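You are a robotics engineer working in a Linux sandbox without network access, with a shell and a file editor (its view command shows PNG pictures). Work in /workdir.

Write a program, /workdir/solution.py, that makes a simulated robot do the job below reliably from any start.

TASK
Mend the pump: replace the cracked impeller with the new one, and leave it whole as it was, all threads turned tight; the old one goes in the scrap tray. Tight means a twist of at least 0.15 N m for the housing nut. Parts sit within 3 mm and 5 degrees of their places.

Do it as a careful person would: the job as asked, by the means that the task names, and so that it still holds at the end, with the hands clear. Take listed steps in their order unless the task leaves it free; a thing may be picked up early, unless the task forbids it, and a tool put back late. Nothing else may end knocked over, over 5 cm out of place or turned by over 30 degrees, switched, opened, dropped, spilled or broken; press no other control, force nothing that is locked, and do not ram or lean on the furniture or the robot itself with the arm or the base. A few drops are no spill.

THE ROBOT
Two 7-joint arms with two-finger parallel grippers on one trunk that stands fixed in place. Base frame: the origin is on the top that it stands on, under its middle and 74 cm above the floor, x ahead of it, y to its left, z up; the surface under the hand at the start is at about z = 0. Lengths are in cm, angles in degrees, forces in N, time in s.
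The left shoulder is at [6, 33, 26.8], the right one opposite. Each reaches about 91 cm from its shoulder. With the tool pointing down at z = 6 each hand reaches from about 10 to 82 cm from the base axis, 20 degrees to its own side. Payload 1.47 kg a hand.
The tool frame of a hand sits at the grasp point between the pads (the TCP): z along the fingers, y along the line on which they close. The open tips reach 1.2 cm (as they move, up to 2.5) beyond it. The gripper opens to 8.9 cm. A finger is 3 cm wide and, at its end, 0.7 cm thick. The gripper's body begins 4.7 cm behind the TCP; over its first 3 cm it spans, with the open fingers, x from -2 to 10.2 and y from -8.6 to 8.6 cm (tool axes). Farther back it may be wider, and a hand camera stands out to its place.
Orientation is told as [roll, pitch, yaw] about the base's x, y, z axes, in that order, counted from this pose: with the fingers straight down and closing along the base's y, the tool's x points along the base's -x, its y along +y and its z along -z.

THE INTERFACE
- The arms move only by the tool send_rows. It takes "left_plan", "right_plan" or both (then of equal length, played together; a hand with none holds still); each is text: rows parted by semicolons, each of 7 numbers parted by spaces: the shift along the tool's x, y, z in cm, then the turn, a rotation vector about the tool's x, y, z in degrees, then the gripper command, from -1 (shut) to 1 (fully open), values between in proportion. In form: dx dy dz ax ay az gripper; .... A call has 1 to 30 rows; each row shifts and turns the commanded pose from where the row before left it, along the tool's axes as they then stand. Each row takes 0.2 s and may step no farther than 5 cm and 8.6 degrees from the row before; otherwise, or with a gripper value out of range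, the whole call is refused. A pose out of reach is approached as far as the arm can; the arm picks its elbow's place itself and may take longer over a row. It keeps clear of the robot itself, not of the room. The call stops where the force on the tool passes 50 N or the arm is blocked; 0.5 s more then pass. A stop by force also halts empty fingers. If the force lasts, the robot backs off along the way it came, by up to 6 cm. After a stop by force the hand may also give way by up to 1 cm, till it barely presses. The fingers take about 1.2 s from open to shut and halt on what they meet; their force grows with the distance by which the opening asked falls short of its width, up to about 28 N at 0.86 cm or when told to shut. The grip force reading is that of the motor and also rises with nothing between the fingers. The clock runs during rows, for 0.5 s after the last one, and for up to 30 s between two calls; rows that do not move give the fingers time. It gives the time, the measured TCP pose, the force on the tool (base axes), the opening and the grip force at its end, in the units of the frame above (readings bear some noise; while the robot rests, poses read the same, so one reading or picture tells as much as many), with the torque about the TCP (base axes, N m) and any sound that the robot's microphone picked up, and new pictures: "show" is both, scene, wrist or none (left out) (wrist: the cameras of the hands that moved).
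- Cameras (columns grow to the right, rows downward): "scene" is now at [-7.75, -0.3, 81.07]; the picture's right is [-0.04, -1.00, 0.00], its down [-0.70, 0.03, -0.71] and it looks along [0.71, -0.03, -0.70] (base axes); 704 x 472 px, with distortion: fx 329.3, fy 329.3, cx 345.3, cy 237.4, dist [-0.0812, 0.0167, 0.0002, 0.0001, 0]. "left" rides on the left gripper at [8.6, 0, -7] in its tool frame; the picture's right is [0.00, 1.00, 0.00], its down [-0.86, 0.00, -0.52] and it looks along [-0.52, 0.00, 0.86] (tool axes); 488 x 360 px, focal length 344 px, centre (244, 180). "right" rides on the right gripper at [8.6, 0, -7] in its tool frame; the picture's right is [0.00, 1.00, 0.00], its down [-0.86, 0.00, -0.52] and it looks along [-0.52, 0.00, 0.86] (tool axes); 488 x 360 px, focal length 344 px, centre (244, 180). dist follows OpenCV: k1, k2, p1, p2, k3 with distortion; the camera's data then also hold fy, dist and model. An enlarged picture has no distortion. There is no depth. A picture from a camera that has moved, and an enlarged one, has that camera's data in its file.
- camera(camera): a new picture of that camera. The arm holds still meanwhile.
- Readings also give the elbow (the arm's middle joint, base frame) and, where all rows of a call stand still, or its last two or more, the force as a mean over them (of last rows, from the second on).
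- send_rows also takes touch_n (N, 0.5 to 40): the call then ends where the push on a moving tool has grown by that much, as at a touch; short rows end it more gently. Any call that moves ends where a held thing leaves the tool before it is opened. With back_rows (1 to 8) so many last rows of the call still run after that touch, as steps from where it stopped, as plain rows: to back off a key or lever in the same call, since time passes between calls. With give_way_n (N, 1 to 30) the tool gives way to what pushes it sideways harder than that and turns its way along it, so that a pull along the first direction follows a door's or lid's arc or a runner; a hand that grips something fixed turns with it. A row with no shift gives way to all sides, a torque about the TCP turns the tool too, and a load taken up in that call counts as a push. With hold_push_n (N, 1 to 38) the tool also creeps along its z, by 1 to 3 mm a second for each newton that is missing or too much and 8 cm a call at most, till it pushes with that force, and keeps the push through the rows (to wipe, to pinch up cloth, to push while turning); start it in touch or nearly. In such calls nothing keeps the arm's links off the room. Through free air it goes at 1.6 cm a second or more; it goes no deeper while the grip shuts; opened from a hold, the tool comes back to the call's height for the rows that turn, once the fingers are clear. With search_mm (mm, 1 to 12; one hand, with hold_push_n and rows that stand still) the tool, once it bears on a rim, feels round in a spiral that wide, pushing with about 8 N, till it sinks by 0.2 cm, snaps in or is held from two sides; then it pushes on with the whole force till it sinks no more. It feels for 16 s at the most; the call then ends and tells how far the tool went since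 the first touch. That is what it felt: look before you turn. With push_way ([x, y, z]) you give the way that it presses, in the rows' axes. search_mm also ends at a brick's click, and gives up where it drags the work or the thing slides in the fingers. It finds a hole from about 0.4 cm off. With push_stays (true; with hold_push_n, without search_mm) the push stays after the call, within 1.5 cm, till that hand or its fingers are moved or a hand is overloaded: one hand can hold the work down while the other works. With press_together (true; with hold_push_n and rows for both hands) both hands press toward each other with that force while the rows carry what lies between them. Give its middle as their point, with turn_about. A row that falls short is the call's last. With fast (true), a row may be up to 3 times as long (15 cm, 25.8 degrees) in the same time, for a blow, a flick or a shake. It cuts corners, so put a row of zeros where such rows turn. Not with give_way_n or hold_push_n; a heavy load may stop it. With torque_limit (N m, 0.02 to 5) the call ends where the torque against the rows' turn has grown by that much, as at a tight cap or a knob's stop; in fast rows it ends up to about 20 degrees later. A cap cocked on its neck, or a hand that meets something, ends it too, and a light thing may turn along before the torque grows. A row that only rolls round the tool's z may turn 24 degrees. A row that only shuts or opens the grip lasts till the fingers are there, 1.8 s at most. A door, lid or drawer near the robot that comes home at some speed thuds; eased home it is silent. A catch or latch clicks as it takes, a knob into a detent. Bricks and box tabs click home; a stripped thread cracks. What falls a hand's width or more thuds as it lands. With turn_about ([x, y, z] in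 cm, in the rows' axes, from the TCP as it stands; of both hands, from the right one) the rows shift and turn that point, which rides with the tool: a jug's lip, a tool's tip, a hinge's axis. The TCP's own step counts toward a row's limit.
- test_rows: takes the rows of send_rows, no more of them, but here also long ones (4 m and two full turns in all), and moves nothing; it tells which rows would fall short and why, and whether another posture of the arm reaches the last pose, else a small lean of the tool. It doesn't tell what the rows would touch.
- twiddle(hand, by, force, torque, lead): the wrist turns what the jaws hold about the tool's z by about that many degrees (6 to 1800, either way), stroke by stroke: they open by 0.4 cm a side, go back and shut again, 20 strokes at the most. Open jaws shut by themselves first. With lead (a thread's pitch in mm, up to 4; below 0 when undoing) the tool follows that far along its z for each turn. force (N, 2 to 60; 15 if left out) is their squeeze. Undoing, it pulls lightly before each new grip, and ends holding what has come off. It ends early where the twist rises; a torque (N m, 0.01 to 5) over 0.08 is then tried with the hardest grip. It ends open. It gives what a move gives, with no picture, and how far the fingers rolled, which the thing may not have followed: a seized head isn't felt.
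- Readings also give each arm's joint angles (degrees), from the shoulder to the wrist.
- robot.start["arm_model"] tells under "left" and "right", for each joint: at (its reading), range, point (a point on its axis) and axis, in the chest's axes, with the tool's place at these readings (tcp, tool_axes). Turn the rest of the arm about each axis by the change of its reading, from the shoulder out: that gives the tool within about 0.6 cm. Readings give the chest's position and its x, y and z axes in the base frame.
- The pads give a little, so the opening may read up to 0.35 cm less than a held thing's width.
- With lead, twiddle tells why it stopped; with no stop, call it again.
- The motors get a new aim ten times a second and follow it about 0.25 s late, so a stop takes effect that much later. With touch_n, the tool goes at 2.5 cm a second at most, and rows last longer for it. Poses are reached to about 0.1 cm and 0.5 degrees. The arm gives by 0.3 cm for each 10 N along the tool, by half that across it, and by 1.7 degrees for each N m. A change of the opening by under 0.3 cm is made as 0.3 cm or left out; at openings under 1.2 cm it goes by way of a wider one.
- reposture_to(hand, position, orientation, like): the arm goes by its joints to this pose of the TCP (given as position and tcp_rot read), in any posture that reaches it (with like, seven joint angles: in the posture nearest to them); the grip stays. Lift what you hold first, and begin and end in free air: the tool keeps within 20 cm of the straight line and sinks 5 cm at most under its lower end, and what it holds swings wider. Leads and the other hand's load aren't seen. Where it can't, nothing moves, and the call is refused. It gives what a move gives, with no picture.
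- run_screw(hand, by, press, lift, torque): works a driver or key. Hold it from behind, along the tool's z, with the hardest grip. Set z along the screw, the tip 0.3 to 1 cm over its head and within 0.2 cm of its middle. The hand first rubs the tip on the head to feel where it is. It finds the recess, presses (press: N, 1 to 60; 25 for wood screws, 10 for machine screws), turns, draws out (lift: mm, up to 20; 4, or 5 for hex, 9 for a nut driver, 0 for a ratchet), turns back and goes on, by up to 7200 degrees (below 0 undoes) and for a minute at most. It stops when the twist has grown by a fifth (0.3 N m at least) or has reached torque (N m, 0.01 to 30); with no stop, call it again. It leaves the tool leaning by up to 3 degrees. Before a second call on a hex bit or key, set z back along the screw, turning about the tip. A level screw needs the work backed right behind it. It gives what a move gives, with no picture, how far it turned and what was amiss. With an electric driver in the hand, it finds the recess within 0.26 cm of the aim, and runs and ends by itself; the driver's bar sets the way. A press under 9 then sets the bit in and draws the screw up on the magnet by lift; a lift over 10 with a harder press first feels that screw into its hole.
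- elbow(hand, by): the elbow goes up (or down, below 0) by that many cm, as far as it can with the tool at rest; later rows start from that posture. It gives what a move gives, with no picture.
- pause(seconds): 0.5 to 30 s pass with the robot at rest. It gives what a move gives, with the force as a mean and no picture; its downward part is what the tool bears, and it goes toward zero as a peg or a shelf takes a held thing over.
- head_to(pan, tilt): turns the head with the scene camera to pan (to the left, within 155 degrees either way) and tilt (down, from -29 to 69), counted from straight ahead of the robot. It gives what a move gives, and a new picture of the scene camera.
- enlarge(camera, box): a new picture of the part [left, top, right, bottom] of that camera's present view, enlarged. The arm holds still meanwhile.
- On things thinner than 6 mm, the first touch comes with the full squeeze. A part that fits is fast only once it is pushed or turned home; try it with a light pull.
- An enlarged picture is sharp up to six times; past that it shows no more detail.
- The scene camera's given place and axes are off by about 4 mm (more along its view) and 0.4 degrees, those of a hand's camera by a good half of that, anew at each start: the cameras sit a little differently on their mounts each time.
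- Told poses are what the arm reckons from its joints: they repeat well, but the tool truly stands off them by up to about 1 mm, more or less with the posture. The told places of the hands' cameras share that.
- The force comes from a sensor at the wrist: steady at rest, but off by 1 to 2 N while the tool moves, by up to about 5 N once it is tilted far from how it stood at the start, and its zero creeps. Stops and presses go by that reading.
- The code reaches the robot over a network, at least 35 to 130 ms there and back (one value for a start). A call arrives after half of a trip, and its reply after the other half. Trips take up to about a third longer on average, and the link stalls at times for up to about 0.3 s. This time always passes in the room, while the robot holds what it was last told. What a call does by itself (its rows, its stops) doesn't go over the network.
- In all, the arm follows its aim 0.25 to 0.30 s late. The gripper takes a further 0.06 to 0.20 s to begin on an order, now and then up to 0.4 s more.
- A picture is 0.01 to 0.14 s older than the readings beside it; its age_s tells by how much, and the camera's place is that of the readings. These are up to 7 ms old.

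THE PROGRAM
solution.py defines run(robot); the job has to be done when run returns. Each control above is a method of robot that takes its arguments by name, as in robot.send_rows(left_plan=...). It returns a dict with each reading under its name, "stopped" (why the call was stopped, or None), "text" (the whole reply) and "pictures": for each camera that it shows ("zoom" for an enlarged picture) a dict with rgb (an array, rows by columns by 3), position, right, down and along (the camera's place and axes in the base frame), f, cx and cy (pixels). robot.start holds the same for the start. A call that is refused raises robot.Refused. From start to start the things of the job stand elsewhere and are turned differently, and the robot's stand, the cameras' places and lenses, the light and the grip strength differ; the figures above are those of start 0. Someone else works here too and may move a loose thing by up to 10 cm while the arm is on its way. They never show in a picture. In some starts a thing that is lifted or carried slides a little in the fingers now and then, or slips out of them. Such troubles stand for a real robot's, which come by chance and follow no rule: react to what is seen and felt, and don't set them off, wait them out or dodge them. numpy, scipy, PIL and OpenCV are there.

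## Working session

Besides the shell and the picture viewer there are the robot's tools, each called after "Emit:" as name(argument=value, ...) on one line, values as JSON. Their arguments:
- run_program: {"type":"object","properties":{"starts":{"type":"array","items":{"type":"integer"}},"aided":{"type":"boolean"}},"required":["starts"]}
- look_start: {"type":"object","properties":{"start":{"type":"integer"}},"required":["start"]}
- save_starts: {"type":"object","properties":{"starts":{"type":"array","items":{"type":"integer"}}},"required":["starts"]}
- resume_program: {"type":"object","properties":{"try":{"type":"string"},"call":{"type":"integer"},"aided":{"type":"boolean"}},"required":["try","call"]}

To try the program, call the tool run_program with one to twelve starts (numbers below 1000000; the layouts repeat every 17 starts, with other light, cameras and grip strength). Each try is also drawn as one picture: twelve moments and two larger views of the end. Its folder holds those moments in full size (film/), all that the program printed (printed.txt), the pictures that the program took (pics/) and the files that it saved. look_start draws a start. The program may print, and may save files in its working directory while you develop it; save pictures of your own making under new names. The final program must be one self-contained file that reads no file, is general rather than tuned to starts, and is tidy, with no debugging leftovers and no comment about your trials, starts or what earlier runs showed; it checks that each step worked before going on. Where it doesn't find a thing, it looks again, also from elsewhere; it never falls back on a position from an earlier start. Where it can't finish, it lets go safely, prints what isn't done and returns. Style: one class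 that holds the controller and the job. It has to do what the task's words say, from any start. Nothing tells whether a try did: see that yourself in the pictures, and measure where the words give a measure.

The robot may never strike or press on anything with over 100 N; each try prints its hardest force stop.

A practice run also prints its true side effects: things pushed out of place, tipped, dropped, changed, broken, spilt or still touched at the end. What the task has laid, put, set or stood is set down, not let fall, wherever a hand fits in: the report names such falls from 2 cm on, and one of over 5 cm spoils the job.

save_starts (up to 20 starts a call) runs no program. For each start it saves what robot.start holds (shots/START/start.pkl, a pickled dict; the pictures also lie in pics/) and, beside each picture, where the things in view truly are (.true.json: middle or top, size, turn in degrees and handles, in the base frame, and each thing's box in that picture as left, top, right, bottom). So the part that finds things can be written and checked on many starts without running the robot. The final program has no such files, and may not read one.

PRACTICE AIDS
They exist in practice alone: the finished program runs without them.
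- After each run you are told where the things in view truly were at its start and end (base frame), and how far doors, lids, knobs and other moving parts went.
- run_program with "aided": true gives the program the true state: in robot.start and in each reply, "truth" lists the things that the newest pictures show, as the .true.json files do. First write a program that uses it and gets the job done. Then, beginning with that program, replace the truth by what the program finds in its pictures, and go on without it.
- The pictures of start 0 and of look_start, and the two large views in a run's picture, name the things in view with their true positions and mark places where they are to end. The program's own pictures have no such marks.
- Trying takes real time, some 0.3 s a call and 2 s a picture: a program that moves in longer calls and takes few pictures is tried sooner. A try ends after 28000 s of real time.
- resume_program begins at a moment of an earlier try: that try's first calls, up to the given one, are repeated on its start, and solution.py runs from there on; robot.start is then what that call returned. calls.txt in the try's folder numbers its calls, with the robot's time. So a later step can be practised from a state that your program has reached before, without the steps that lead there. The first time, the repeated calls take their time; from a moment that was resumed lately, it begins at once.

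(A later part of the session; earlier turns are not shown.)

```bash
cd /workdir && wc -l src/*.py dev/*.py && cat src/job.py
```

```text
   240 src/geo.py
   868 src/job.py
    83 src/shapes.py
   224 src/vision.py
    10 dev/build.py
    50 dev/common.py
    81 dev/ctl.py
    28 dev/drop.py
    24 dev/e1.py
    29 dev/e2.py
    10 dev/e3.py
    27 dev/e4.py
    81 dev/e5.py
    14 dev/e6.py
    38 dev/e7.py
    11 dev/ed.py
    18 dev/ev.py
    66 dev/lib.py
     9 dev/mkdrop.py
    14 dev/mont.py
    15 dev/rec.py
    87 dev/shim.py
    23 dev/t1.py
    33 dev/t2.py
    16 dev/t3.py
    13 dev/t4.py
    23 dev/tw.py
    16 dev/vis.py
    31 dev/x1.py
     8 dev/x2.py
    29 dev/x3.py
    31 dev/x4.py
    14 dev/xh.py
  2264 total
# ---------------------------------------------------------------- the controller and the job

class PumpMender:
    """A step that has to be taken again raises LookupError; one that can't be done, RuntimeError."""

    def __init__(self, robot):
        self.robot, self.state = robot, dict(robot.start)
        self.aim, self.opening, self.lens, self.mount = {}, {}, {}, {}
        for hand, side in SIDE.items():
            place, roll = np.array(self.state[hand + '_position']), self.state[hand + '_joint angles'][6]
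            self.aim[hand] = self.measured(hand, middle_yaw(hand, place) + side * roll)
            self.opening[hand] = self.state[hand + '_width']
            self.lens[hand] = view_of(robot.start['pictures'][hand]), self.aim[hand]
        self.hand = None            # the hand in the work area; the other is parked
        self.worker = None          # the hand that works on the pump
        self.held = None            # the name of what the hand holds
        self.grasp = None           # its pose in the hand's frame
        self.lying = {}             # where the loose things were last seen
        self.fitted = {'old impeller', 'housing', *NUTS}
        self.stud = dict(zip(NUTS, STUDS))
        self.idle_twist = 0.        # the torque that the open hand reads
        self.snags = []             # poses that a hand did not get to
        self.veer = 0               # turns the preferred yaw, so that each attempt comes from another side
        self.grid = ground(MAP_MIDDLE, BOARD_TOP, MAP_HALF, CELL)
        self.board_room = self.free_room = self.scene = None

    # ---- moving

    def call(self, control, **arguments):
        reply = getattr(self.robot, control)(**arguments)
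        self.state.update(reply)
        return reply

    def measured(self, hand, yaw_near=None):
        rotation = Rotation.from_euler('xyz', self.state[hand + '_tcp_rot'], degrees=True).as_matrix()
        return pose_of(np.array(self.state[hand + '_position'], float), rotation,
                       self.aim[hand][3] if yaw_near is None else yaw_near)

    def reading(self, name):
        return np.array(self.state[self.hand + '_' + name])

    @property
    def pose(self):
        return self.aim[self.hand]

    @property
    def held_pose(self):
        return compose(self.measured(self.hand), self.grasp)

    def send(self, poses, **options):
        """Leads the hand through the poses; tells whether it got to the last."""
        hand = self.hand
        for first in range(0, len(poses), 30):
            part = [self.pose, *poses[first:first + 30]]
            reply = self.call('send_rows', **{hand + '_plan': rows_text(part, self.opening[hand])}, **options)
            short = bool(reply['stopped']) or 'out of reach' in reply['text']
            self.aim[hand] = self.measured(hand, part[len(part) // 2][3]) if short else part[-1]
            if self.held and self.reading('width') < .6 * kind(self.held)['width']:
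                at, pump = self.held_pose, self.lying['pump']
                z = pump[2] + NUT_SEAT if apart(at, pump) < 5.5 else self.ground_at(at)
                self.lose(self.held, pose_at(at, z, at[3]), 'slipped out of the fingers')
            if short:
                return False
        return True

    def lose(self, name, pose, how):
        """Notes that the part is no longer where it was taken to be."""
        self.held, self.lying[name] = None, pose
        self.fitted.discard(name)
        raise LookupError('the %s %s' % (name, how))

    def move(self, goal, step=3., **options):
        return self.send(line(self.pose, goal, step), **options)

    def push(self, rise):
        """A small step up or down that gives way to what pushes the hand sideways; gives the upward force."""
        self.move(self.pose + [*(.015 * self.reading('wrist_force')[:2]), rise, 0, 0, 0], .15)
        return self.reading('wrist_force')[2]

    def roll_to(self, yaw, degrees=23.9, **options):
        return self.send(line(self.pose, pose_at(self.pose, self.pose[2], yaw, self.pose[4:]), 1, degrees), **options)

    def grip(self, width):
        self.opening[self.hand] = width
        self.send([self.pose])
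        return float(self.reading('width'))

    def reaches(self, poses):
        plan = {self.hand + '_plan': rows_text(thinned([self.pose, *poses], 31), self.opening[self.hand])}
        return 'short' not in self.robot.test_rows(**plan)['text']

    def way_to(self, goal):
        """Poses that lead to the goal: straight, by a place with room to turn, or after rolling the camera
        out of the way. None if there are none."""
        hand, here, step = self.hand, self.pose, 3. if self.held else 4.5
        before, after = (carried_to(hand, pose, OPEN_PLACE, TRAVEL + 5) for pose in (here, goal))
        ways = [route(hand, here, goal, step),
                route(hand, here, before, step) + line(before, after, step) + route(hand, after, goal, step)]
        if here[2] > 15:
            unrolled = pose_at(here, here[2], middle_yaw(hand, here), here[4:])
            ways.append(line(here, unrolled, step) + route(hand, unrolled, goal, step))
        return next(filter(self.reaches, ways), None)

    def anchor(self):
        """Takes the free hand to be where it reads, so that the next move makes up for the difference."""
        self.aim[self.hand] = self.pose + .7 * (self.measured(self.hand) - self.pose)

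    def try_go(self, goal):
        """Takes the hand to the goal, feeling its way down; tells whether it got there."""
        poses = self.way_to(goal) or []
        high = max((k + 1 for k, pose in enumerate(poses) if pose[2] > TRAVEL - .1), default=0)
        if poses and self.send(poses[:high]) and self.send(poses[high:], touch_n=12):
            self.anchor()
            return True
        self.snags.append(goal)
        return False

    def go(self, goal):
        if not self.try_go(goal):
            raise LookupError('the %s hand did not get through' % self.hand)

    def park(self):
        if self.hand:
            place = shoulder(self.hand)[:2] + 30 * heading(50 * SIDE[self.hand])
            self.go(carried_to(self.hand, self.pose, place, PARKED))

    def use(self, hand):
        if hand != self.hand:
            self.park()
            self.hand = hand
        if hand not in self.mount:
            self.calibrate()

    # ---- choosing places

    def on_map(self, layer, points):
        cells = np.round((np.asarray(points)[..., :2] - self.grid[0, 0, :2]) / CELL).astype(int)
        return layer[tuple(np.moveaxis(np.clip(cells, 0, len(layer) - 1), -1, 0))]

    def ground_at(self, points):
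        return np.where(self.on_map(self.board_room, points) > 0, BOARD_TOP, 0.)

    def room_at(self, points, but):
        """How far the points are from all known things but one; over the pump, its finer shape counts."""
        over = points[:, 2].min() > PLATE_TOP
        return np.min([np.full(len(points), 50.)]
                      + [gaps(self.shape_of(name) if over else kind(name)['bulk'], pose, points)
                         for name, pose in self.lying.items() if name != but], 0)

    def cost(self, goal, name):
        """How badly the hand fits there when it is opened for the named thing."""
        points = np.vstack([hand_points(kind(name)['opening']) @ axes(goal).T + goal[:3],
                            wrist(self.hand, goal) + 7 * np.vstack([np.eye(3), -np.eye(3)])])
        margin = np.interp(points[:, 2], [0, 4, 11, 14, 27, 28], [2, 5, 5, 2, 2, 0])
        tight = np.maximum(1.2 - self.room_at(points, name), 0) ** 2 \
            + np.maximum(margin - self.on_map(self.free_room, points), 0) / 4 \
            + np.maximum(self.ground_at(points) + .1 - points[:, 2], 0) * 10
        snags = sum(np.linalg.norm((goal - snag) / [8, 8, 8, 30, 12, 12]) < 1 for snag in self.snags)
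        return tight.sum() + strain(self.hand, goal) + tilt(goal) / 10 + 4 * snags

    def choose(self, goals, name, yaw=None, extra=0.):
        """The best of the goals that the hand can reach, or None. It prefers that yaw, else the present one."""
        goals = [wound(self.hand, goal) for goal in goals]
        yaw = (self.pose[3] if yaw is None else yaw) + self.veer
        costs = np.array([self.cost(goal, name) + abs(goal[3] - yaw) / 300 for goal in goals])
        ranked = [goals[k] for k in np.argsort(costs + extra) if costs[k] < 25]
        return next((goal for goal in ranked[:10] + ranked[10:100:6] if self.way_to(goal)), None)

    def hands_for(self, place):
        """The hands that might reach the place, the fitter first."""
        if self.held:
            return [self.hand]
        costs = {hand: place_strain(hand, place) + 3 * (hand != self.worker) for hand in SIDE}
        return [hand for hand in sorted(SIDE, key=costs.get) if costs[hand] < min(costs.values()) + 40]

    def free_spots(self, name):
        """A few places where the part can stand: on the board or, second best, on the table beside it."""
        radius, cells = kind(name)['radius'], self.grid[::4, ::4].reshape(-1, 3)
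        inset = self.on_map(self.board_room, cells)
        cells = np.c_[cells[:, :2], self.ground_at(cells)][
            (abs(inset) > min(radius, 3.5) + 1.5) & (inset > -10) & (cells[:, 0] > 14 + radius)
            & (self.on_map(self.free_room, cells) > radius + 1)]
        room = self.room_at(cells + [0, 0, .3], name) - radius
        if 'tray' in self.lying:
            room[gaps(TRAY, self.lying['tray'], cells + UP) < 0] = 0
        costs = [np.maximum(5 - gap, 0) ** 2 / 2 + apart(cell, self.lying['pump']) / 5 + 5 * (cell[2] == 0)
                 + sum(place_strain(hand, cell) for hand in (self.hand, self.worker))
                 for cell, gap in zip(cells, room)]
        spots = []
        for k in np.argsort(costs):
            if room[k] > 1 and all(apart(cells[k], spot) > 5 for spot in spots):
                spots.append(cells[k])
        return spots[:6]

    # ---- looking

    def look(self, middle, radius):
        """An enlarged view from the hand's camera of what lies within the radius of a point."""
        pose, (lens, taken_at) = self.measured(self.hand), self.lens[self.hand]
        point = axes(taken_at) @ ((middle - pose[:3]) @ axes(pose)) + taken_at[:3]
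        return view_of(self.enlarge(self.hand, lens, point, radius), self.mount.get(self.hand, np.zeros(6)),
                       [(fingers(self.reading('width')), pose)])

    def look_at(self, name, guess, radius):
        """A view of where the thing may be, which knows what stands in the way."""
        part = kind(name)
        view = self.look(middle_of(name, guess), part['radius'] + radius)
        if self.held and name != self.held:
            view['covers'].append((kind(self.held)['shape'], self.held_pose))
        if name == 'pump':
            view['covers'] += [(kind(other)['bulk'], self.seat_pose(other))
                               for other in self.fitted if 'impeller' in other]
        elif name != 'tray' and 'tray' in self.lying:
            view['covers'].append((TRAY_BULK[1:], self.lying['tray']))
        return view

    def enlarge(self, camera, view, point, radius):
        size = np.array(view['rgb'].shape[1::-1]) / 2
        half = size * np.clip(view['f'] * radius / np.linalg.norm(point - view['eye']) / size[1], 1 / 6, 1)
        middle = np.clip(project(view, point), half, 2 * size - half)
        box = [int(round(edge)) for edge in (*(middle - half), *(middle + half))]
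        return self.call('enlarge', camera=camera, box=box)['pictures']['zoom']

    def shape_of(self, name):
        if name != 'pump':
            return kind(name)['shape']
        parts = [part for part in sorted(self.fitted) if 'impeller' not in part]
        return BARE_PUMP + [prism for part in parts for prism in shifted(kind(part)['shape'], *self.seat(part))]

    def seat(self, name):
        return (self.stud[name], NUT_SEAT) if name in NUTS else (np.zeros(2), PLATE_TOP)

    def seat_pose(self, name):
        return compose(self.lying['pump'], pose_at(*self.seat(name)))

    def match(self, view, name, guesses, radius, swing=360, free=FLAT, likely=lambda pose: True):
        """The pose of the named thing near one of the guesses, and the share of its edges that confirm it."""
        shape, part = self.shape_of(name), kind(name)
        step, extent = 20 / min(part['radius'], 5), radius + part['radius']
        count = min(swing, part['period'] / 2) // step
        found = []
        for guess in guesses:
            poses = [guess + [0, 0, 0, yaw, 0, 0] for yaw in np.arange(-count, count + 1) * step]
            cell = .06 if extent < 5 else .1 if extent < 12 else .16
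            found += [item for item in best_matches(view, shape, poses, radius, cell)[:3] if likely(item[1])]
        best = guesses[0], 0.
        for _, pose in sorted(found, key=lambda item: -item[0])[:30]:
            pose, quality, _ = fit([view], shape, pose, free)
            if quality > best[1] and likely(pose):
                best = pose, quality
            if best[1] > SURE:
                break
        return best

    def survey(self):
        """Maps the board and the free table round it from the head's camera."""
        self.park()
        for head in (None, (0, 60), (0, 42), (35, 55), (-35, 55)):
            reply = self.call('head_to', pan=head[0], tilt=head[1]) if head else self.call('camera', camera='scene')
            self.scene = view_of(reply['pictures']['scene'])
            hue, saturation, value = seen = colours(self.scene, self.grid)
            green = patches(morphed(coloured('board', *seen), cv2.MORPH_OPEN, 3))
            if green and green[0].sum() * CELL ** 2 > 700:
                break
        else:
            raise RuntimeError("the kit's board is not in sight")
        board = morphed(hull(green[0]), cv2.MORPH_DILATE, 3)
        rim = morphed(board, cv2.MORPH_DILATE, 17) & ~board & (value > 0)
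        table = (np.abs(hue - np.median(hue[rim])) < 9) & (saturation > .65 * np.median(saturation[rim]))
        free = morphed(table | morphed(board, cv2.MORPH_DILATE, 5), cv2.MORPH_CLOSE, 3)
        for patch in patches(~free):
            free |= patch & (patch.sum() * CELL ** 2 < 100)
        free = next(patch for patch in patches(free) if patch[board].any())
        self.board_room = room_within(board) - room_within(~board)
< truncated lines 310-553 >
... % name)
        goal[:3] += shift
        self.go(backed(goal, 4))
        self.close_on(name, goal, self.lying[name])
        del self.lying[name]
        self.move(raised(self.pose, 3), 1)

    def let_go(self, opening):
        pose, self.held = self.held_pose, None
        self.grip(opening)
        self.move(backed(self.pose, 4.5), 1.5)
        return pose

    def set_down(self, places):
        """Sets the held part on the best of the places that the hand can reach, as upright as it can."""
        name, part = self.held, kind(self.held)
        self.see_held()
        goals, against = [], []
        for (rank, place), yaw in product(enumerate(places), range(0, 360, 30)):
            hold = compose(pose_at(place, place[2], yaw), inverse(self.grasp))
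            ways = [leaned(self.hand, hold, by, place) for by in ((0, 10, 20, 30) if 'impeller' in name else (0,))]
            if tilt(self.grasp) > TOPPLED:
                ways += [swung(hold, by * axes(hold)[:, 1], place) for by in (-90, 90, 180)]
            for goal in ways:
                goal = raised(goal, place[2] - lowest(part['shape'], compose(goal, self.grasp)))
                rest = compose(goal, self.grasp)
                again = TOPPLED < tilt(rest) < 180 - TOPPLED \
                    and min(self.cost(way, name) + more for way, more in self.holds(name, rest))
                goals.append(goal)
                against.append(tilt(rest) / 10 + again + rank / 2)
        goal = self.choose(goals, name, extra=against)
        if goal is None:
            raise LookupError('the %s hand finds no place for the %s' % (self.hand, name))
        self.go(raised(goal, 5.5))
        if self.move(raised(goal, 1), .5, touch_n=2.5) and not self.move(raised(goal, -1.5), .1, touch_n=2):
            self.lying[name] = self.let_go(part['width'] + 1.3)
        else:
            self.move(raised(goal, 5.5))
            self.free_room[np.linalg.norm(self.grid[..., :2] - goal[:2], axis=2) < 5] = 0
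            raise LookupError('the place for the %s is not as it was seen' % name)

    def set_aside(self):
        self.set_down(self.free_spots(self.held))

    def fetch(self, name):
        """Gets the part squarely into the working hand, if need be by setting it down and taking it anew."""
        for limit in (6, 6, 15, 15, 15):
            self.pick_up(name)
            self.see_held()
            if self.hand == self.worker and tilt(self.grasp) < limit:
                return
            self.set_aside()
        raise LookupError('the %s does not come squarely into the hand' % name)

    # ---- working on the pump

    def work_yaw(self, name, turns, extra=0.):
        """The hand's best yaw at the part's seat, of these turns from the pump's."""
        seat = self.seat_pose(name)
        goal = self.choose([pose_at(seat, seat[2] + kind(name)['grip'], seat[3] + by) for by in turns],
                           'pump', middle_yaw(self.hand, seat), extra)
        if goal is None:
            raise LookupError('the %s hand finds no way to the pump' % self.hand)
        return goal[3]

    def grip_yaw(self, name):
        """The hand's yaw for a fitted part: by the impeller, the fingers have to pass between the studs."""
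        if 'impeller' in name:
            return self.work_yaw(name, range(0, 360, 60), np.array([0, 4, 4] * 2))
        return self.work_yaw(name, range(0, 360, 20))

    def grip_fitted(self, name):
        """Grips a part where it sits on the pump."""
        self.use(self.worker)
        self.opening[self.hand] = kind(name)['width'] + 1.5
        yaw = self.grip_yaw(name)
        self.see_pump(yaw)
        seat = self.seat_pose(name)
        goal = pose_at(seat, seat[2] + kind(name)['grip'], yaw)
        self.go(raised(goal, 5))
        seen = self.see_fitted(name)
        if seen is None and not self.veer:
            raise LookupError('the %s is not seen on the pump' % name)
        gap = 0 if seen is None or seen < .2 else seen
        self.go(raised(goal, gap + 3))
        self.close_on(name, raised(goal, gap), raised(seat, gap))

    def foot_height(self):
        """How high the held part's foot is over its seat."""
        return self.held_pose[2] - self.seat_pose(self.held)[2]

    def roll_range(self):
        """The least and the greatest yaw that the hand can roll to from here."""
        pose, middle = self.pose, middle_yaw(self.hand, self.pose)
        return [next((yaw for yaw in np.linspace(middle + way * ROLL, pose[3], 10)
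                      if self.reaches(line(pose, pose_at(pose, pose[2], yaw + 6 * way), 1, 12))), pose[3])
                for way in (-1, 1)]

    def regrip(self, yaw, height):
        """Rolls the opened fingers to the yaw and grips anew the nut, which is that high over its seat."""
        name, self.held = self.held, None
        seat, grip = self.seat_pose(name), kind(name)['grip']
        self.grip(3.2)
        self.anchor()
        self.move(pose_at(seat, seat[2] + height + grip, self.pose[3]))
        self.roll_to(yaw)
        self.idle_twist = self.reading('wrist_torque')[2]
        self.held, self.grasp = name, pose_at((0, 0), -grip)
        self.grip(0)

    def twist(self):
        return float(self.reading('wrist_torque')[2] - self.idle_twist)

    def unscrew(self, name):
        """Turns the held nut until a light pull lifts it off its stud."""
        (low, high), height = self.roll_range(), self.foot_height()
        for _ in range(40):
            self.regrip(low, height)
            self.roll_to(high)
            start, height = self.pose, height + PITCH * (self.pose[3] - low) / 360
            if height > .5:
                if self.move(raised(start, 1.2), .15, touch_n=6):
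                    return
                self.move(start)
            if height > 1.3:
                break
        self.let_go(3.4)
        raise LookupError('the %s does not come off' % name)

    def pull_off(self, name):
        """Draws the held part straight up until it is free."""
        start = self.pose
        for _ in range(20):
            force = self.push(.3)
            if self.foot_height() > 2.6 or force < -44:
                break
        if force < -8:
            self.move(start, .2, touch_n=40)
            self.let_go(kind(name)['opening'])
            raise LookupError('the %s does not come off' % name)

    def take_off(self, name):
        """Gets the part off the pump and into the hand."""
        if name in self.fitted:
            if not self.held:
                self.grip_fitted(name)
            if name in NUTS:
                self.unscrew(name)
            else:
                self.pull_off(name)
            self.fitted.remove(name)
        self.pick_up(name)

    def put_on(self, name, entry, sunk):
        """Lines the part up over its seat at the entry height and feeds it on until it is below the other."""
        self.fetch(name)
        if name == 'housing':
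            yaw = self.work_yaw(name, np.array([0, 120, 240]) - self.grasp[3], np.array([0, 6, 6]))
        else:
            yaw = self.grip_yaw(name)
        self.see_pump(yaw)
        for height in (entry + 2.5, entry + .8, entry):
            self.see_held()
            target = raised(self.seat_pose(name), height)
            target[3] = nearest(target[3], yaw + self.grasp[3], {'housing': 120, 'new impeller': 15}.get(name, 1))
            over = compose(target, inverse(self.grasp))
            self.go(over)
        if not self.move(raised(self.pose, -entry - .5), .1, touch_n=2 if name in NUTS else 4):
            if self.foot_height() > sunk:
                self.send([self.pose] * 10, hold_push_n=5, search_mm=3)
                self.aim[self.hand] = self.measured(self.hand)
            if self.foot_height() < sunk:
                self.fitted.add(name)
                return
        self.move(raised(over, 3), .5)
        if self.veer:
            self.set_aside()
        raise LookupError('the %s does not find its seat' % name)

    def check_seated(self, name):
        """Makes sure that the part sits home; if it doesn't, it is taken off for another attempt."""
        for _ in range(2):
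            self.opening[self.hand] = 8.9
            self.see_pump(self.work_yaw(name, range(0, 360, 30)))
            seat = self.seat_pose(name)
            self.go(pose_at(seat, seat[2] + kind(name)['grip'] + 4.5, self.pose[3]))
            seen = self.see_fitted(name)
            if seen is not None and seen < .25:
                return
            self.veer += 70
        self.take_off(name)
        raise LookupError('the %s did not sit home' % name)

    def press_home(self, name):
        """Presses the part down with the shut finger tips."""
        seat = self.seat_pose(name)
        over = pose_at(seat, seat[2] + kind(name)['height'] + finger_reach(0) + 2.5, self.pose[3])
        self.go(over)
        self.grip(0)
        if not self.move(raised(over, -3), .15, touch_n=4):
            for _ in range(25):
                if self.push(-.25) > 36:
                    break
        self.move(over, .5)

    def start_thread(self):
        """Turns the nut that has just been put on, about its own axis and before it is let go."""
        (low, high), axis = self.roll_range(), self.held_pose
        for yaw in (min(high, max(self.pose[3], low + 150)), low):
            by = yaw - self.pose[3]
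            self.send([swung(self.pose, part * UP, axis) for part in np.linspace(0, by, int(abs(by) / 8) + 2)[1:]],
                      torque_limit=TIGHT)

    def run_down(self, name, least, enough):
        """Turns the held nut down until it takes enough twist, or the least that will do."""
        (low, high), height = self.roll_range(), max(0, self.foot_height())
        for _ in range(25):
            self.regrip(high, height)
            self.move(raised(self.pose, -.05))
            free = self.roll_to(low, 16, torque_limit=SNUG) and self.twist() < SNUG
            height = max(0, height - PITCH * (high - self.pose[3]) / 360)
            if not free and self.feel_twist(low, high, height, enough) > least:
                return
        self.let_go(3.4)
        raise LookupError('the %s does not get tight' % name)

    def feel_twist(self, low, high, height, enough):
        """Turns the nut on in small steps until the twist is enough; gives the greatest twist."""
        self.regrip(high, height)
        most = 0
        for yaw in np.arange(high - 6, max(low, high - 110), -6):
            self.roll_to(yaw)
            most = max(most, self.twist())
            if most > enough:
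                break
        return most

    def ease(self, by):
        """Turns the held nut back."""
        low, high = self.roll_range()
        strokes = int(np.ceil(by / max(high - low, 30)))
        for _ in range(strokes):
            self.regrip(low, 0)
            self.roll_to(low + by / strokes)

    # ---- the job

    def get_ready(self):
        for self.hand in SIDE:
            self.park()
        self.find_pump()
        self.spot_from_head('tray')
        for place in self.sightings(self.scene, 'new impeller')[:1]:
            self.lying['new impeller'] = pose_at(place, self.ground_at(place))
        self.worker = min(SIDE, key=lambda hand: max(
            abs(apart(self.lying[name], shoulder(hand)) - 48) for name in ('pump', 'tray') if name in self.lying))
        self.use(self.worker)

    def remove(self, name):
        self.take_off(name)
        self.set_aside()

    def scrap(self, name):
        self.take_off(name)
        self.find('tray')
        self.set_down([self.lying['tray'][:3] + .4 * UP])
        self.find('tray')
        if not self.see_lying(name, self.lying[name], 2):
            self.find(name)
        tray, part = self.lying['tray'], self.lying[name]
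        if gaps(TRAY, tray, pose_at(middle_of(name, part), tray[2] + 1.4)[None, :3])[0] > -1.3 \
                or lowest(IMPELLER, part) > tray[2] + 1.4:
            raise LookupError('the %s is not in the tray' % name)

    def fit_impeller(self, name):
        if name not in self.fitted:
            self.put_on(name, 2.5, 2.25)
            for _ in range(20):
                if self.push(-.25) > 36 or self.foot_height() < .15:
                    break
            self.move(self.measured(self.hand), .3)
            self.let_go(6.4)
        self.press_home(name)
        self.check_seated(name)

    def fit_housing(self, name):
        if name not in self.fitted:
            self.put_on(name, 2.8, .3)
            self.let_go(4.4)
        self.check_seated(name)

    def screw_on(self, name, slack=0):
        """Screws the nut tight, or leaves it slack by that angle: a nut that is tight too early tips the housing."""
        if name not in self.fitted:
            self.put_on(name, 1.7, .75)
            self.start_thread()
        elif not self.held:
            self.grip_fitted(name)
        if slack:
            self.run_down(name, SNUG, SNUG)
            self.ease(slack)
        else:
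            self.run_down(name, TIGHT, ENOUGH)
        self.let_go(3.4)
        self.check_seated(name)

    def steps(self):
        return [('find the kit', self.get_ready)] \
            + [('take off the ' + name, self.remove, name) for name in (*NUTS, 'housing')] \
            + [('put the old impeller in the scrap tray', self.scrap, 'old impeller'),
               ('fit the new impeller', self.fit_impeller, 'new impeller'),
               ('put the housing back', self.fit_housing, 'housing')] \
            + [('run the %s down' % name, self.screw_on, name, slack) for name, slack in zip(NUTS, (220, 70))] \
            + [('screw the %s tight' % name, self.screw_on, name) for name in NUTS[::-1]] \
            + [('take the hands clear', self.park)]

    def attempt(self, task, step, *arguments):
        """Takes the step, again if it goes wrong; tells whether it got done."""
        for count in range(ATTEMPTS):
            self.veer = 55 * ((count + 1) // 2) * (-1) ** count
            try:
                step(*arguments)
                return True
            except (LookupError, self.robot.Refused) as trouble:
                print('To %s: %s.' % (task, trouble))
            except RuntimeError as trouble:
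                print('To %s: %s.' % (task, trouble))
                break
        return False

    def withdraw(self):
        """Lets go of what the hand holds where it is safe, and takes the hand clear."""
        if self.held in self.fitted:
            self.let_go(kind(self.held)['opening'])
        elif self.held:
            self.set_aside()
        self.park()

    def mend(self):
        steps = self.steps()
        while steps and self.attempt(*steps[0]):
            steps.pop(0)
        if steps:
            self.attempt('let go and withdraw', self.withdraw)
            print('Not done: %s.' % '; '.join(step[0] for step in steps))
        else:
            print('The pump is mended.')


def run(robot):
    PumpMender(robot).mend()
```

```bash
cd /workdir && sed -n 262,560p src/job.py
```

```text
            green = patches(morphed(coloured('board', *seen), cv2.MORPH_OPEN, 3))
            if green and green[0].sum() * CELL ** 2 > 700:
                break
        else:
            raise RuntimeError("the kit's board is not in sight")
        board = morphed(hull(green[0]), cv2.MORPH_DILATE, 3)
        rim = morphed(board, cv2.MORPH_DILATE, 17) & ~board & (value > 0)
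        table = (np.abs(hue - np.median(hue[rim])) < 9) & (saturation > .65 * np.median(saturation[rim]))
        free = morphed(table | morphed(board, cv2.MORPH_DILATE, 5), cv2.MORPH_CLOSE, 3)
        for patch in patches(~free):
            free |= patch & (patch.sum() * CELL ** 2 < 100)
        free = next(patch for patch in patches(free) if patch[board].any())
        self.board_room = room_within(board) - room_within(~board)
        self.free_room = room_within(free | (self.grid[..., 0] < 14))

    def sightings(self, view, name):
        """Places where the view shows the thing's colour in about its size, the likeliest first."""
        fine = ground(MAP_MIDDLE, BOARD_TOP + 1, MAP_HALF, CELL / 2)
        seen = colours(view, fine)
        mask = coloured(name, *seen) & ~coloured('board', *seen)
        mask &= self.on_map(self.board_room if name == 'pump' else self.free_room, fine) > 0
        mask = morphed(morphed(mask, cv2.MORPH_CLOSE, 3), cv2.MORPH_OPEN, 7 if name == 'pump' else 3)
        area, found = np.pi * kind(name)['radius'] ** 2, []
        for patch in patches(mask):
            share = patch.sum() * (CELL / 2) ** 2 / area
            if .04 < share < 4:
                found.append((abs(np.log(share)), fine[patch].mean(0)))
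        return [place for _, place in sorted(found, key=lambda item: item[0])]

    def spot_from_head(self, name):
        """Finds the pump or the tray in the head's camera; tells whether it did."""
        for place in self.sightings(self.scene, name)[:3]:
            view = view_of(self.enlarge('scene', self.scene, place, 15))
            pose, quality = self.match(view, name, [pose_at(place, BOARD_TOP)], 7)
            if quality > .35:
                self.lying[name] = pose
                return True
        return False

    def find_pump(self):
        self.survey()
        if not self.spot_from_head('pump'):
            self.call('head_to', pan=self.veer / 5, tilt=55)
            raise LookupError('the pump is not in sight')

    def calibrate(self):
        """Finds how the hand's camera truly sits, from views of the pump all round."""
        views, poses = [], []
        self.opening[self.hand] = 8.9
        turns = np.linspace(-135, 135, 6) + middle_yaw(self.hand, self.lying['pump'])
        for k, yaw in enumerate(turns if self.pose[3] < turns.mean() else turns[::-1]):
            pump = self.lying['pump']
            if self.try_go(pose_at(pump[:2] + 2.5 * heading(yaw + 90 * (k % 3 - 1)), TRAVEL + 3 * (k % 2), yaw)):
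                view = self.look_at('pump', pump, 0)
                pose, quality = self.match(view, 'pump', [pump], 3, 12)
                if quality > .4:
                    views, poses, self.lying['pump'] = views + [view], poses + [pose], pose
        if len(views) > 2:
            pose, quality, mount = fit(views, self.shape_of('pump'), np.mean(poses, 0), FLAT,
                                       (.5, .3, .15, .08, .05), calibrate=True)
            if quality > .6:
                self.lying['pump'], self.mount[self.hand] = pose, mount
                return
        self.find_pump()
        raise LookupError('the views of the pump do not agree')

    def see_pump(self, yaw):
        """Measures the pump from above, looking past what the hand holds."""
        for radius, height in ((2, 22), (12, 27), (2, 22)):
            pump = self.lying['pump']
            self.go(pose_at(pump[:2] + 3 * heading(yaw), height, yaw))
            pose, quality = self.match(self.look_at('pump', pump, radius - 2), 'pump', [pump], radius, 4 * radius)
            if .35 < quality <= .6 and apart(pose, pump) < .3:
                return
            if quality > .6:
                self.lying['pump'] = pose
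                if radius == 2:
                    return
        self.find_pump()
        raise LookupError('the pump is not where it was seen')

    def see_held(self):
        """Measures how the part sits in the fingers."""
        hand, guess = self.measured(self.hand), self.held_pose
        view = self.look_at(self.held, guess, 1.2)
        pose, quality = self.match(view, self.held, [raised(guess, by) for by in (0, -.5, .5)], .8, 10, ALL)
        if np.linalg.norm(pose[4:] - hand[4:]) < 2.5:
            pose = fit([view], kind(self.held)['shape'], np.r_[pose[:4], hand[4:]], LEVEL)[0]
        if quality > .6:
            self.grasp = compose(inverse(hand), pose)

    def see_fitted(self, name):
        """How high over its seat the part is seen; None if it is not on or just over it."""
        seat = self.seat_pose(name)
        view = self.look_at(name, seat, 1.5)
        pose, quality = self.match(view, name, [raised(seat, by) for by in (0, .6, 1.2, 1.9)], .6, free=ALL)
        if quality > .6 and apart(pose, seat) < .6 and tilt(pose) < 10:
            ray = backed(pose, kind(name)['height'])[:3] - view['eye']
            return float(pose[2] - seat[2] + ray[2] * (ray[:2] @ (seat - pose)[:2]) / (ray[:2] @ ray[:2] + 10))
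        return None

    def restings(self, name, guess, eye):
        """The poses in which the part can lie, on the ground or on the kit, where the eye sees the guess."""
        part, ray, pump = kind(name), middle_of(name, guess) - eye, self.lying['pump']
        levels = [(self.ground_at(guess), pump, np.inf), (pump[2] + 2, pump, 12)] \
            + [(pump[2] + z, pump, 5 + part['radius']) for z in (PLATE_TOP, 8.3, NUT_SEAT)] \
            + [(self.lying[other][2] + .4, self.lying[other], 9) for other in {'tray'} & set(self.lying)]
        for (level, centre, extent), angle in product(levels, part['tilts']):
            for way in np.linspace(0, 360, 1 + int(16 * np.sin(np.radians(angle))), endpoint=False):
                pose = pose_at((0, 0), 0, guess[3], angle * heading(way))
                z = level + middle_of(name, pose)[2] - lowest(part['shape'], pose)
                middle = eye + ray * (z - eye[2]) / ray[2]
                if apart(middle, centre) < extent:
                    yield pose + [*(middle - middle_of(name, pose)), 0, 0, 0]

    def could_be(self, name, view, pose):
        """Whether the view shows the thing's colour at that pose, apart from the other nuts and the pump's foot."""
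        middle = middle_of(name, pose)
        for other in NUTS if name in NUTS else ():
            at = self.seat_pose(other) if other in self.fitted else self.lying.get(other)
            if other != name and at is not None and apart(*project(view, [middle, middle_of(other, at)])) \
                    < 1.3 * view['f'] / np.linalg.norm(middle - view['eye']):
                return False
        half = .6 * kind(name)['radius']
        return gaps(BARE_PUMP[:1], self.lying['pump'], middle[None])[0] > 0 \
            and coloured(name, *colours(view, ground(middle, middle[2], half, half / 5))).mean() > .25

    def match_lying(self, name, guess, radius):
        """The pose of a loose thing near the guess, and the share of its edges that confirm it."""
        view = self.look_at(name, guess, radius + .5)
        free = FLAT if name in (*NUTS, 'tray') else ALL     # a nut's knurls would confirm almost any lean
        stands = name == 'housing' and tilt(guess) < 2 and guess[2] < BOARD_TOP + .3
        likely = partial(self.could_be, name, view)
        best = self.match(view, name, [guess], radius, 360, FLAT if stands else free, likely)
        if name == 'tray' or best[1] > (SURE if name in NUTS else .82):
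            return best
        other = self.match(view, name, list(self.restings(name, guess, view['eye'])), radius, 360, free, likely)
        return other if other[1] > best[1] + .02 else best

    def see_lying(self, name, guess, radius):
        """Measures a loose thing near the guess; tells whether it is there."""
        pose, quality = self.match_lying(name, guess, radius)
        strayed = name in NUTS and np.linalg.norm((pose - self.lying[name])[:3]) > .5
        if quality < (.85 if strayed else .72):
            return False
        self.lying[name] = pose
        return True

    def inspect(self, name, guess, radius, avoid=None):
        """Takes a hand's camera over the guess to look for the thing within the radius; if need be, from
        a second side, away from the yaw of the first."""
        yaws = range(0, 360, 30) if avoid is None else avoid + np.arange(120, 241, 30)
        for hand in self.hands_for(guess):
            self.use(hand)
            goals = [leaned(hand, pose_at(guess, z, yaw), by, guess[:3])
                     for z, yaw, by in product((guess[2] + 12 + radius, PARKED), yaws, (-15, 0, 15, 30))]
            goal = self.choose(goals, name, extra=[goal[2] / 6 for goal in goals])
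            if goal is not None:
                if not self.held:
                    self.opening[hand] = 8.9
                self.go(goal)
                return self.see_lying(name, guess, radius) \
                    or avoid is None and self.inspect(name, guess, radius, goal[3])
        return False

    def guesses(self, view, name):
        """Upright poses on the ground where the view may show the thing."""
        poses = [pose_at(place, self.ground_at(place)) for place in self.sightings(view, name)]
        return [pose for pose in poses if self.could_be(name, view, pose)][:5]

    def look_round(self, name, last):
        """Looks for the thing to all sides from over the pump, first toward where it was."""
        pump, radius = self.lying['pump'], 2 + kind(name)['radius'] / 2
        for yaw in bearing(last[:2] - pump[:2]) + self.veer + np.array([0, 60, -60, 120, -120, 180]):
            self.use(self.hand if self.held else self.worker)
            if self.try_go(wound(self.hand, pose_at(pump, 28, yaw))):
                view = view_of(self.call('camera', camera=self.hand)['pictures'][self.hand], self.mount[self.hand])
                found = [self.match_lying(name, guess, radius) for guess in self.guesses(view, name)]
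                found.sort(key=lambda item: -item[1])
                if any(quality > .7 and self.inspect(name, pose, 2) for pose, quality in found):
                    return True
        return False

    def find(self, name):
        """Finds a loose thing: where it was, else from over the pump, else farther about, else from the head."""
        last = self.lying.get(name, self.lying['pump'])
        if name in self.lying and name != 'tray' and apart(last, self.seat_pose(name)) < 4:
            self.use(self.worker)
            self.see_pump(self.work_yaw(name, range(0, 360, 30)))
            if self.see_fitted(name) is not None:
                del self.lying[name]
                self.fitted.add(name)
                raise LookupError('the %s is on its seat' % name)
        if name in self.lying and self.inspect(name, last, 3):
            return
        if self.look_round(name, last) or self.inspect(name, last, 11):
            return
        self.survey()
        if not any(self.inspect(name, guess, 3) for guess in self.guesses(self.scene, name)):
            raise LookupError('the %s is not in sight' % name)

    # ---- taking and putting

    def close_on(self, name, goal, pose):
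        """Lowers the open hand round the part, which has that pose, and grips it."""
        if not (self.move(backed(goal, .3), 1.5, touch_n=6) and self.move(goal, .3, touch_n=6)):
            self.move(backed(self.pose, .15))
        if np.linalg.norm((self.pose - goal)[:3]) > .65 or abs(self.grip(0) - kind(name)['width']) > .4:
            self.grip(kind(name)['opening'])
            self.move(backed(goal, 5))
            self.snags.append(goal)
            self.lose(name, pose, 'was missed by the fingers')
        self.held, self.grasp = name, compose(inverse(self.measured(self.hand)), pose)
        self.grasp[1] = 0

    def holds(self, name, pose):
        """Poses of the hand round the lying part, each with what speaks against it."""
        hand, part, holds = self.hand, kind(name), []
        waist, floor = backed(pose, part['waist'])[:3], lowest(part['shape'], pose) + .1
        if tilt(pose) < TOPPLED:
            for yaw in range(0, 360, 45 if 'impeller' in name else 20):
                hold = pose_at((0, 0), part['grip'], yaw)
                at_seat = strain(hand, wound(hand, compose(self.seat_pose(name), hold)))
                holds += [(leaned(hand, compose(pose, hold), by, waist),
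                           abs(by) / 10 + at_seat * (name == 'housing' and hand == self.worker))
                          for by in range(-30, 31, 10)]
        else:
            # Leaned far enough toward the part's top, the hand can give it a quarter turn as it sets it down.
            righting, plain = [(0, 60), (180, 30)], list(product((0, 180), (0, -30)))
            for top in [bearing(axes(pose)[:, 2])] if tilt(pose) < 180 - TOPPLED else range(0, 360, 30):
                for back, by in righting + plain:
                    hold = pose_at(waist, waist[2] + finger_reach(part['width']) - .35 * part['width'], top + back)
                    holds.append((swung(hold, [*(by * heading(top + 90)), 0], waist),
                                  (10 + abs(self.veer) / 20) * ((back, by) in plain)))
        if name in NUTS:    # against a wall, a nut has to be taken by the fingers' edge
            holds += [(compose(hold, pose_at((x, 0), 0)), against + 4) for hold, against in holds for x in (-.8, .8)]
        return [(wound(hand, raised(hold, max(0, floor - lowest(fingers(part['width']), hold)))), against)
                for hold, against in holds]

    def pick_up(self, name):
        if self.held == name:
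            return
        self.find(name)
        part, pose = kind(name), self.lying[name]
        for hand in self.hands_for(pose):
            self.use(hand)
            holds, against = zip(*self.holds(name, pose))
            goal = self.choose(holds, name, extra=against)
            if goal is not None:
                break
        else:
            raise LookupError('no hand finds a way to the %s' % name)
        self.opening[hand] = part['opening']
        self.go(backed(goal, 5.5))
        shift = self.see_lying(name, pose, 1) and middle_of(name, self.lying[name]) - middle_of(name, pose)
        if shift is False or np.linalg.norm(shift) > 1.2 or axes(pose)[:, 2] @ axes(self.lying[name])[:, 2] < .95:
            raise LookupError('the %s is not where it was seen' % name)
        goal[:3] += shift
        self.go(backed(goal, 4))
        self.close_on(name, goal, self.lying[name])
        del self.lying[name]
        self.move(raised(self.pose, 3), 1)

    def let_go(self, opening):
        pose, self.held = self.held_pose, None
        self.grip(opening)
        self.move(backed(self.pose, 4.5), 1.5)
        return pose

    def set_down(self, places):
        """Sets the held part on the best of the places that the hand can reach, as upright as it can."""
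        name, part = self.held, kind(self.held)
        self.see_held()
        goals, against = [], []
        for (rank, place), yaw in product(enumerate(places), range(0, 360, 30)):
            hold = compose(pose_at(place, place[2], yaw), inverse(self.grasp))
            ways = [leaned(self.hand, hold, by, place) for by in ((0, 10, 20, 30) if 'impeller' in name else (0,))]
            if tilt(self.grasp) > TOPPLED:
                ways += [swung(hold, by * axes(hold)[:, 1], place) for by in (-90, 90, 180)]
            for goal in ways:
                goal = raised(goal, place[2] - lowest(part['shape'], compose(goal, self.grasp)))
                rest = compose(goal, self.grasp)
                again = TOPPLED < tilt(rest) < 180 - TOPPLED \
                    and min(self.cost(way, name) + more for way, more in self.holds(name, rest))
                goals.append(goal)
                against.append(tilt(rest) / 10 + again + rank / 2)
        goal = self.choose(goals, name, extra=against)
        if goal is None:
            raise LookupError('the %s hand finds no place for the %s' % (self.hand, name))
        self.go(raised(goal, 5.5))
        if self.move(raised(goal, 1), .5, touch_n=2.5) and not self.move(raised(goal, -1.5), .1, touch_n=2):
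            self.lying[name] = self.let_go(part['width'] + 1.3)
        else:
            self.move(raised(goal, 5.5))
            self.free_room[np.linalg.norm(self.grid[..., :2] - goal[:2], axis=2) < 5] = 0
            raise LookupError('the place for the %s is not as it was seen' % name)

    def set_aside(self):
        self.set_down(self.free_spots(self.held))
```

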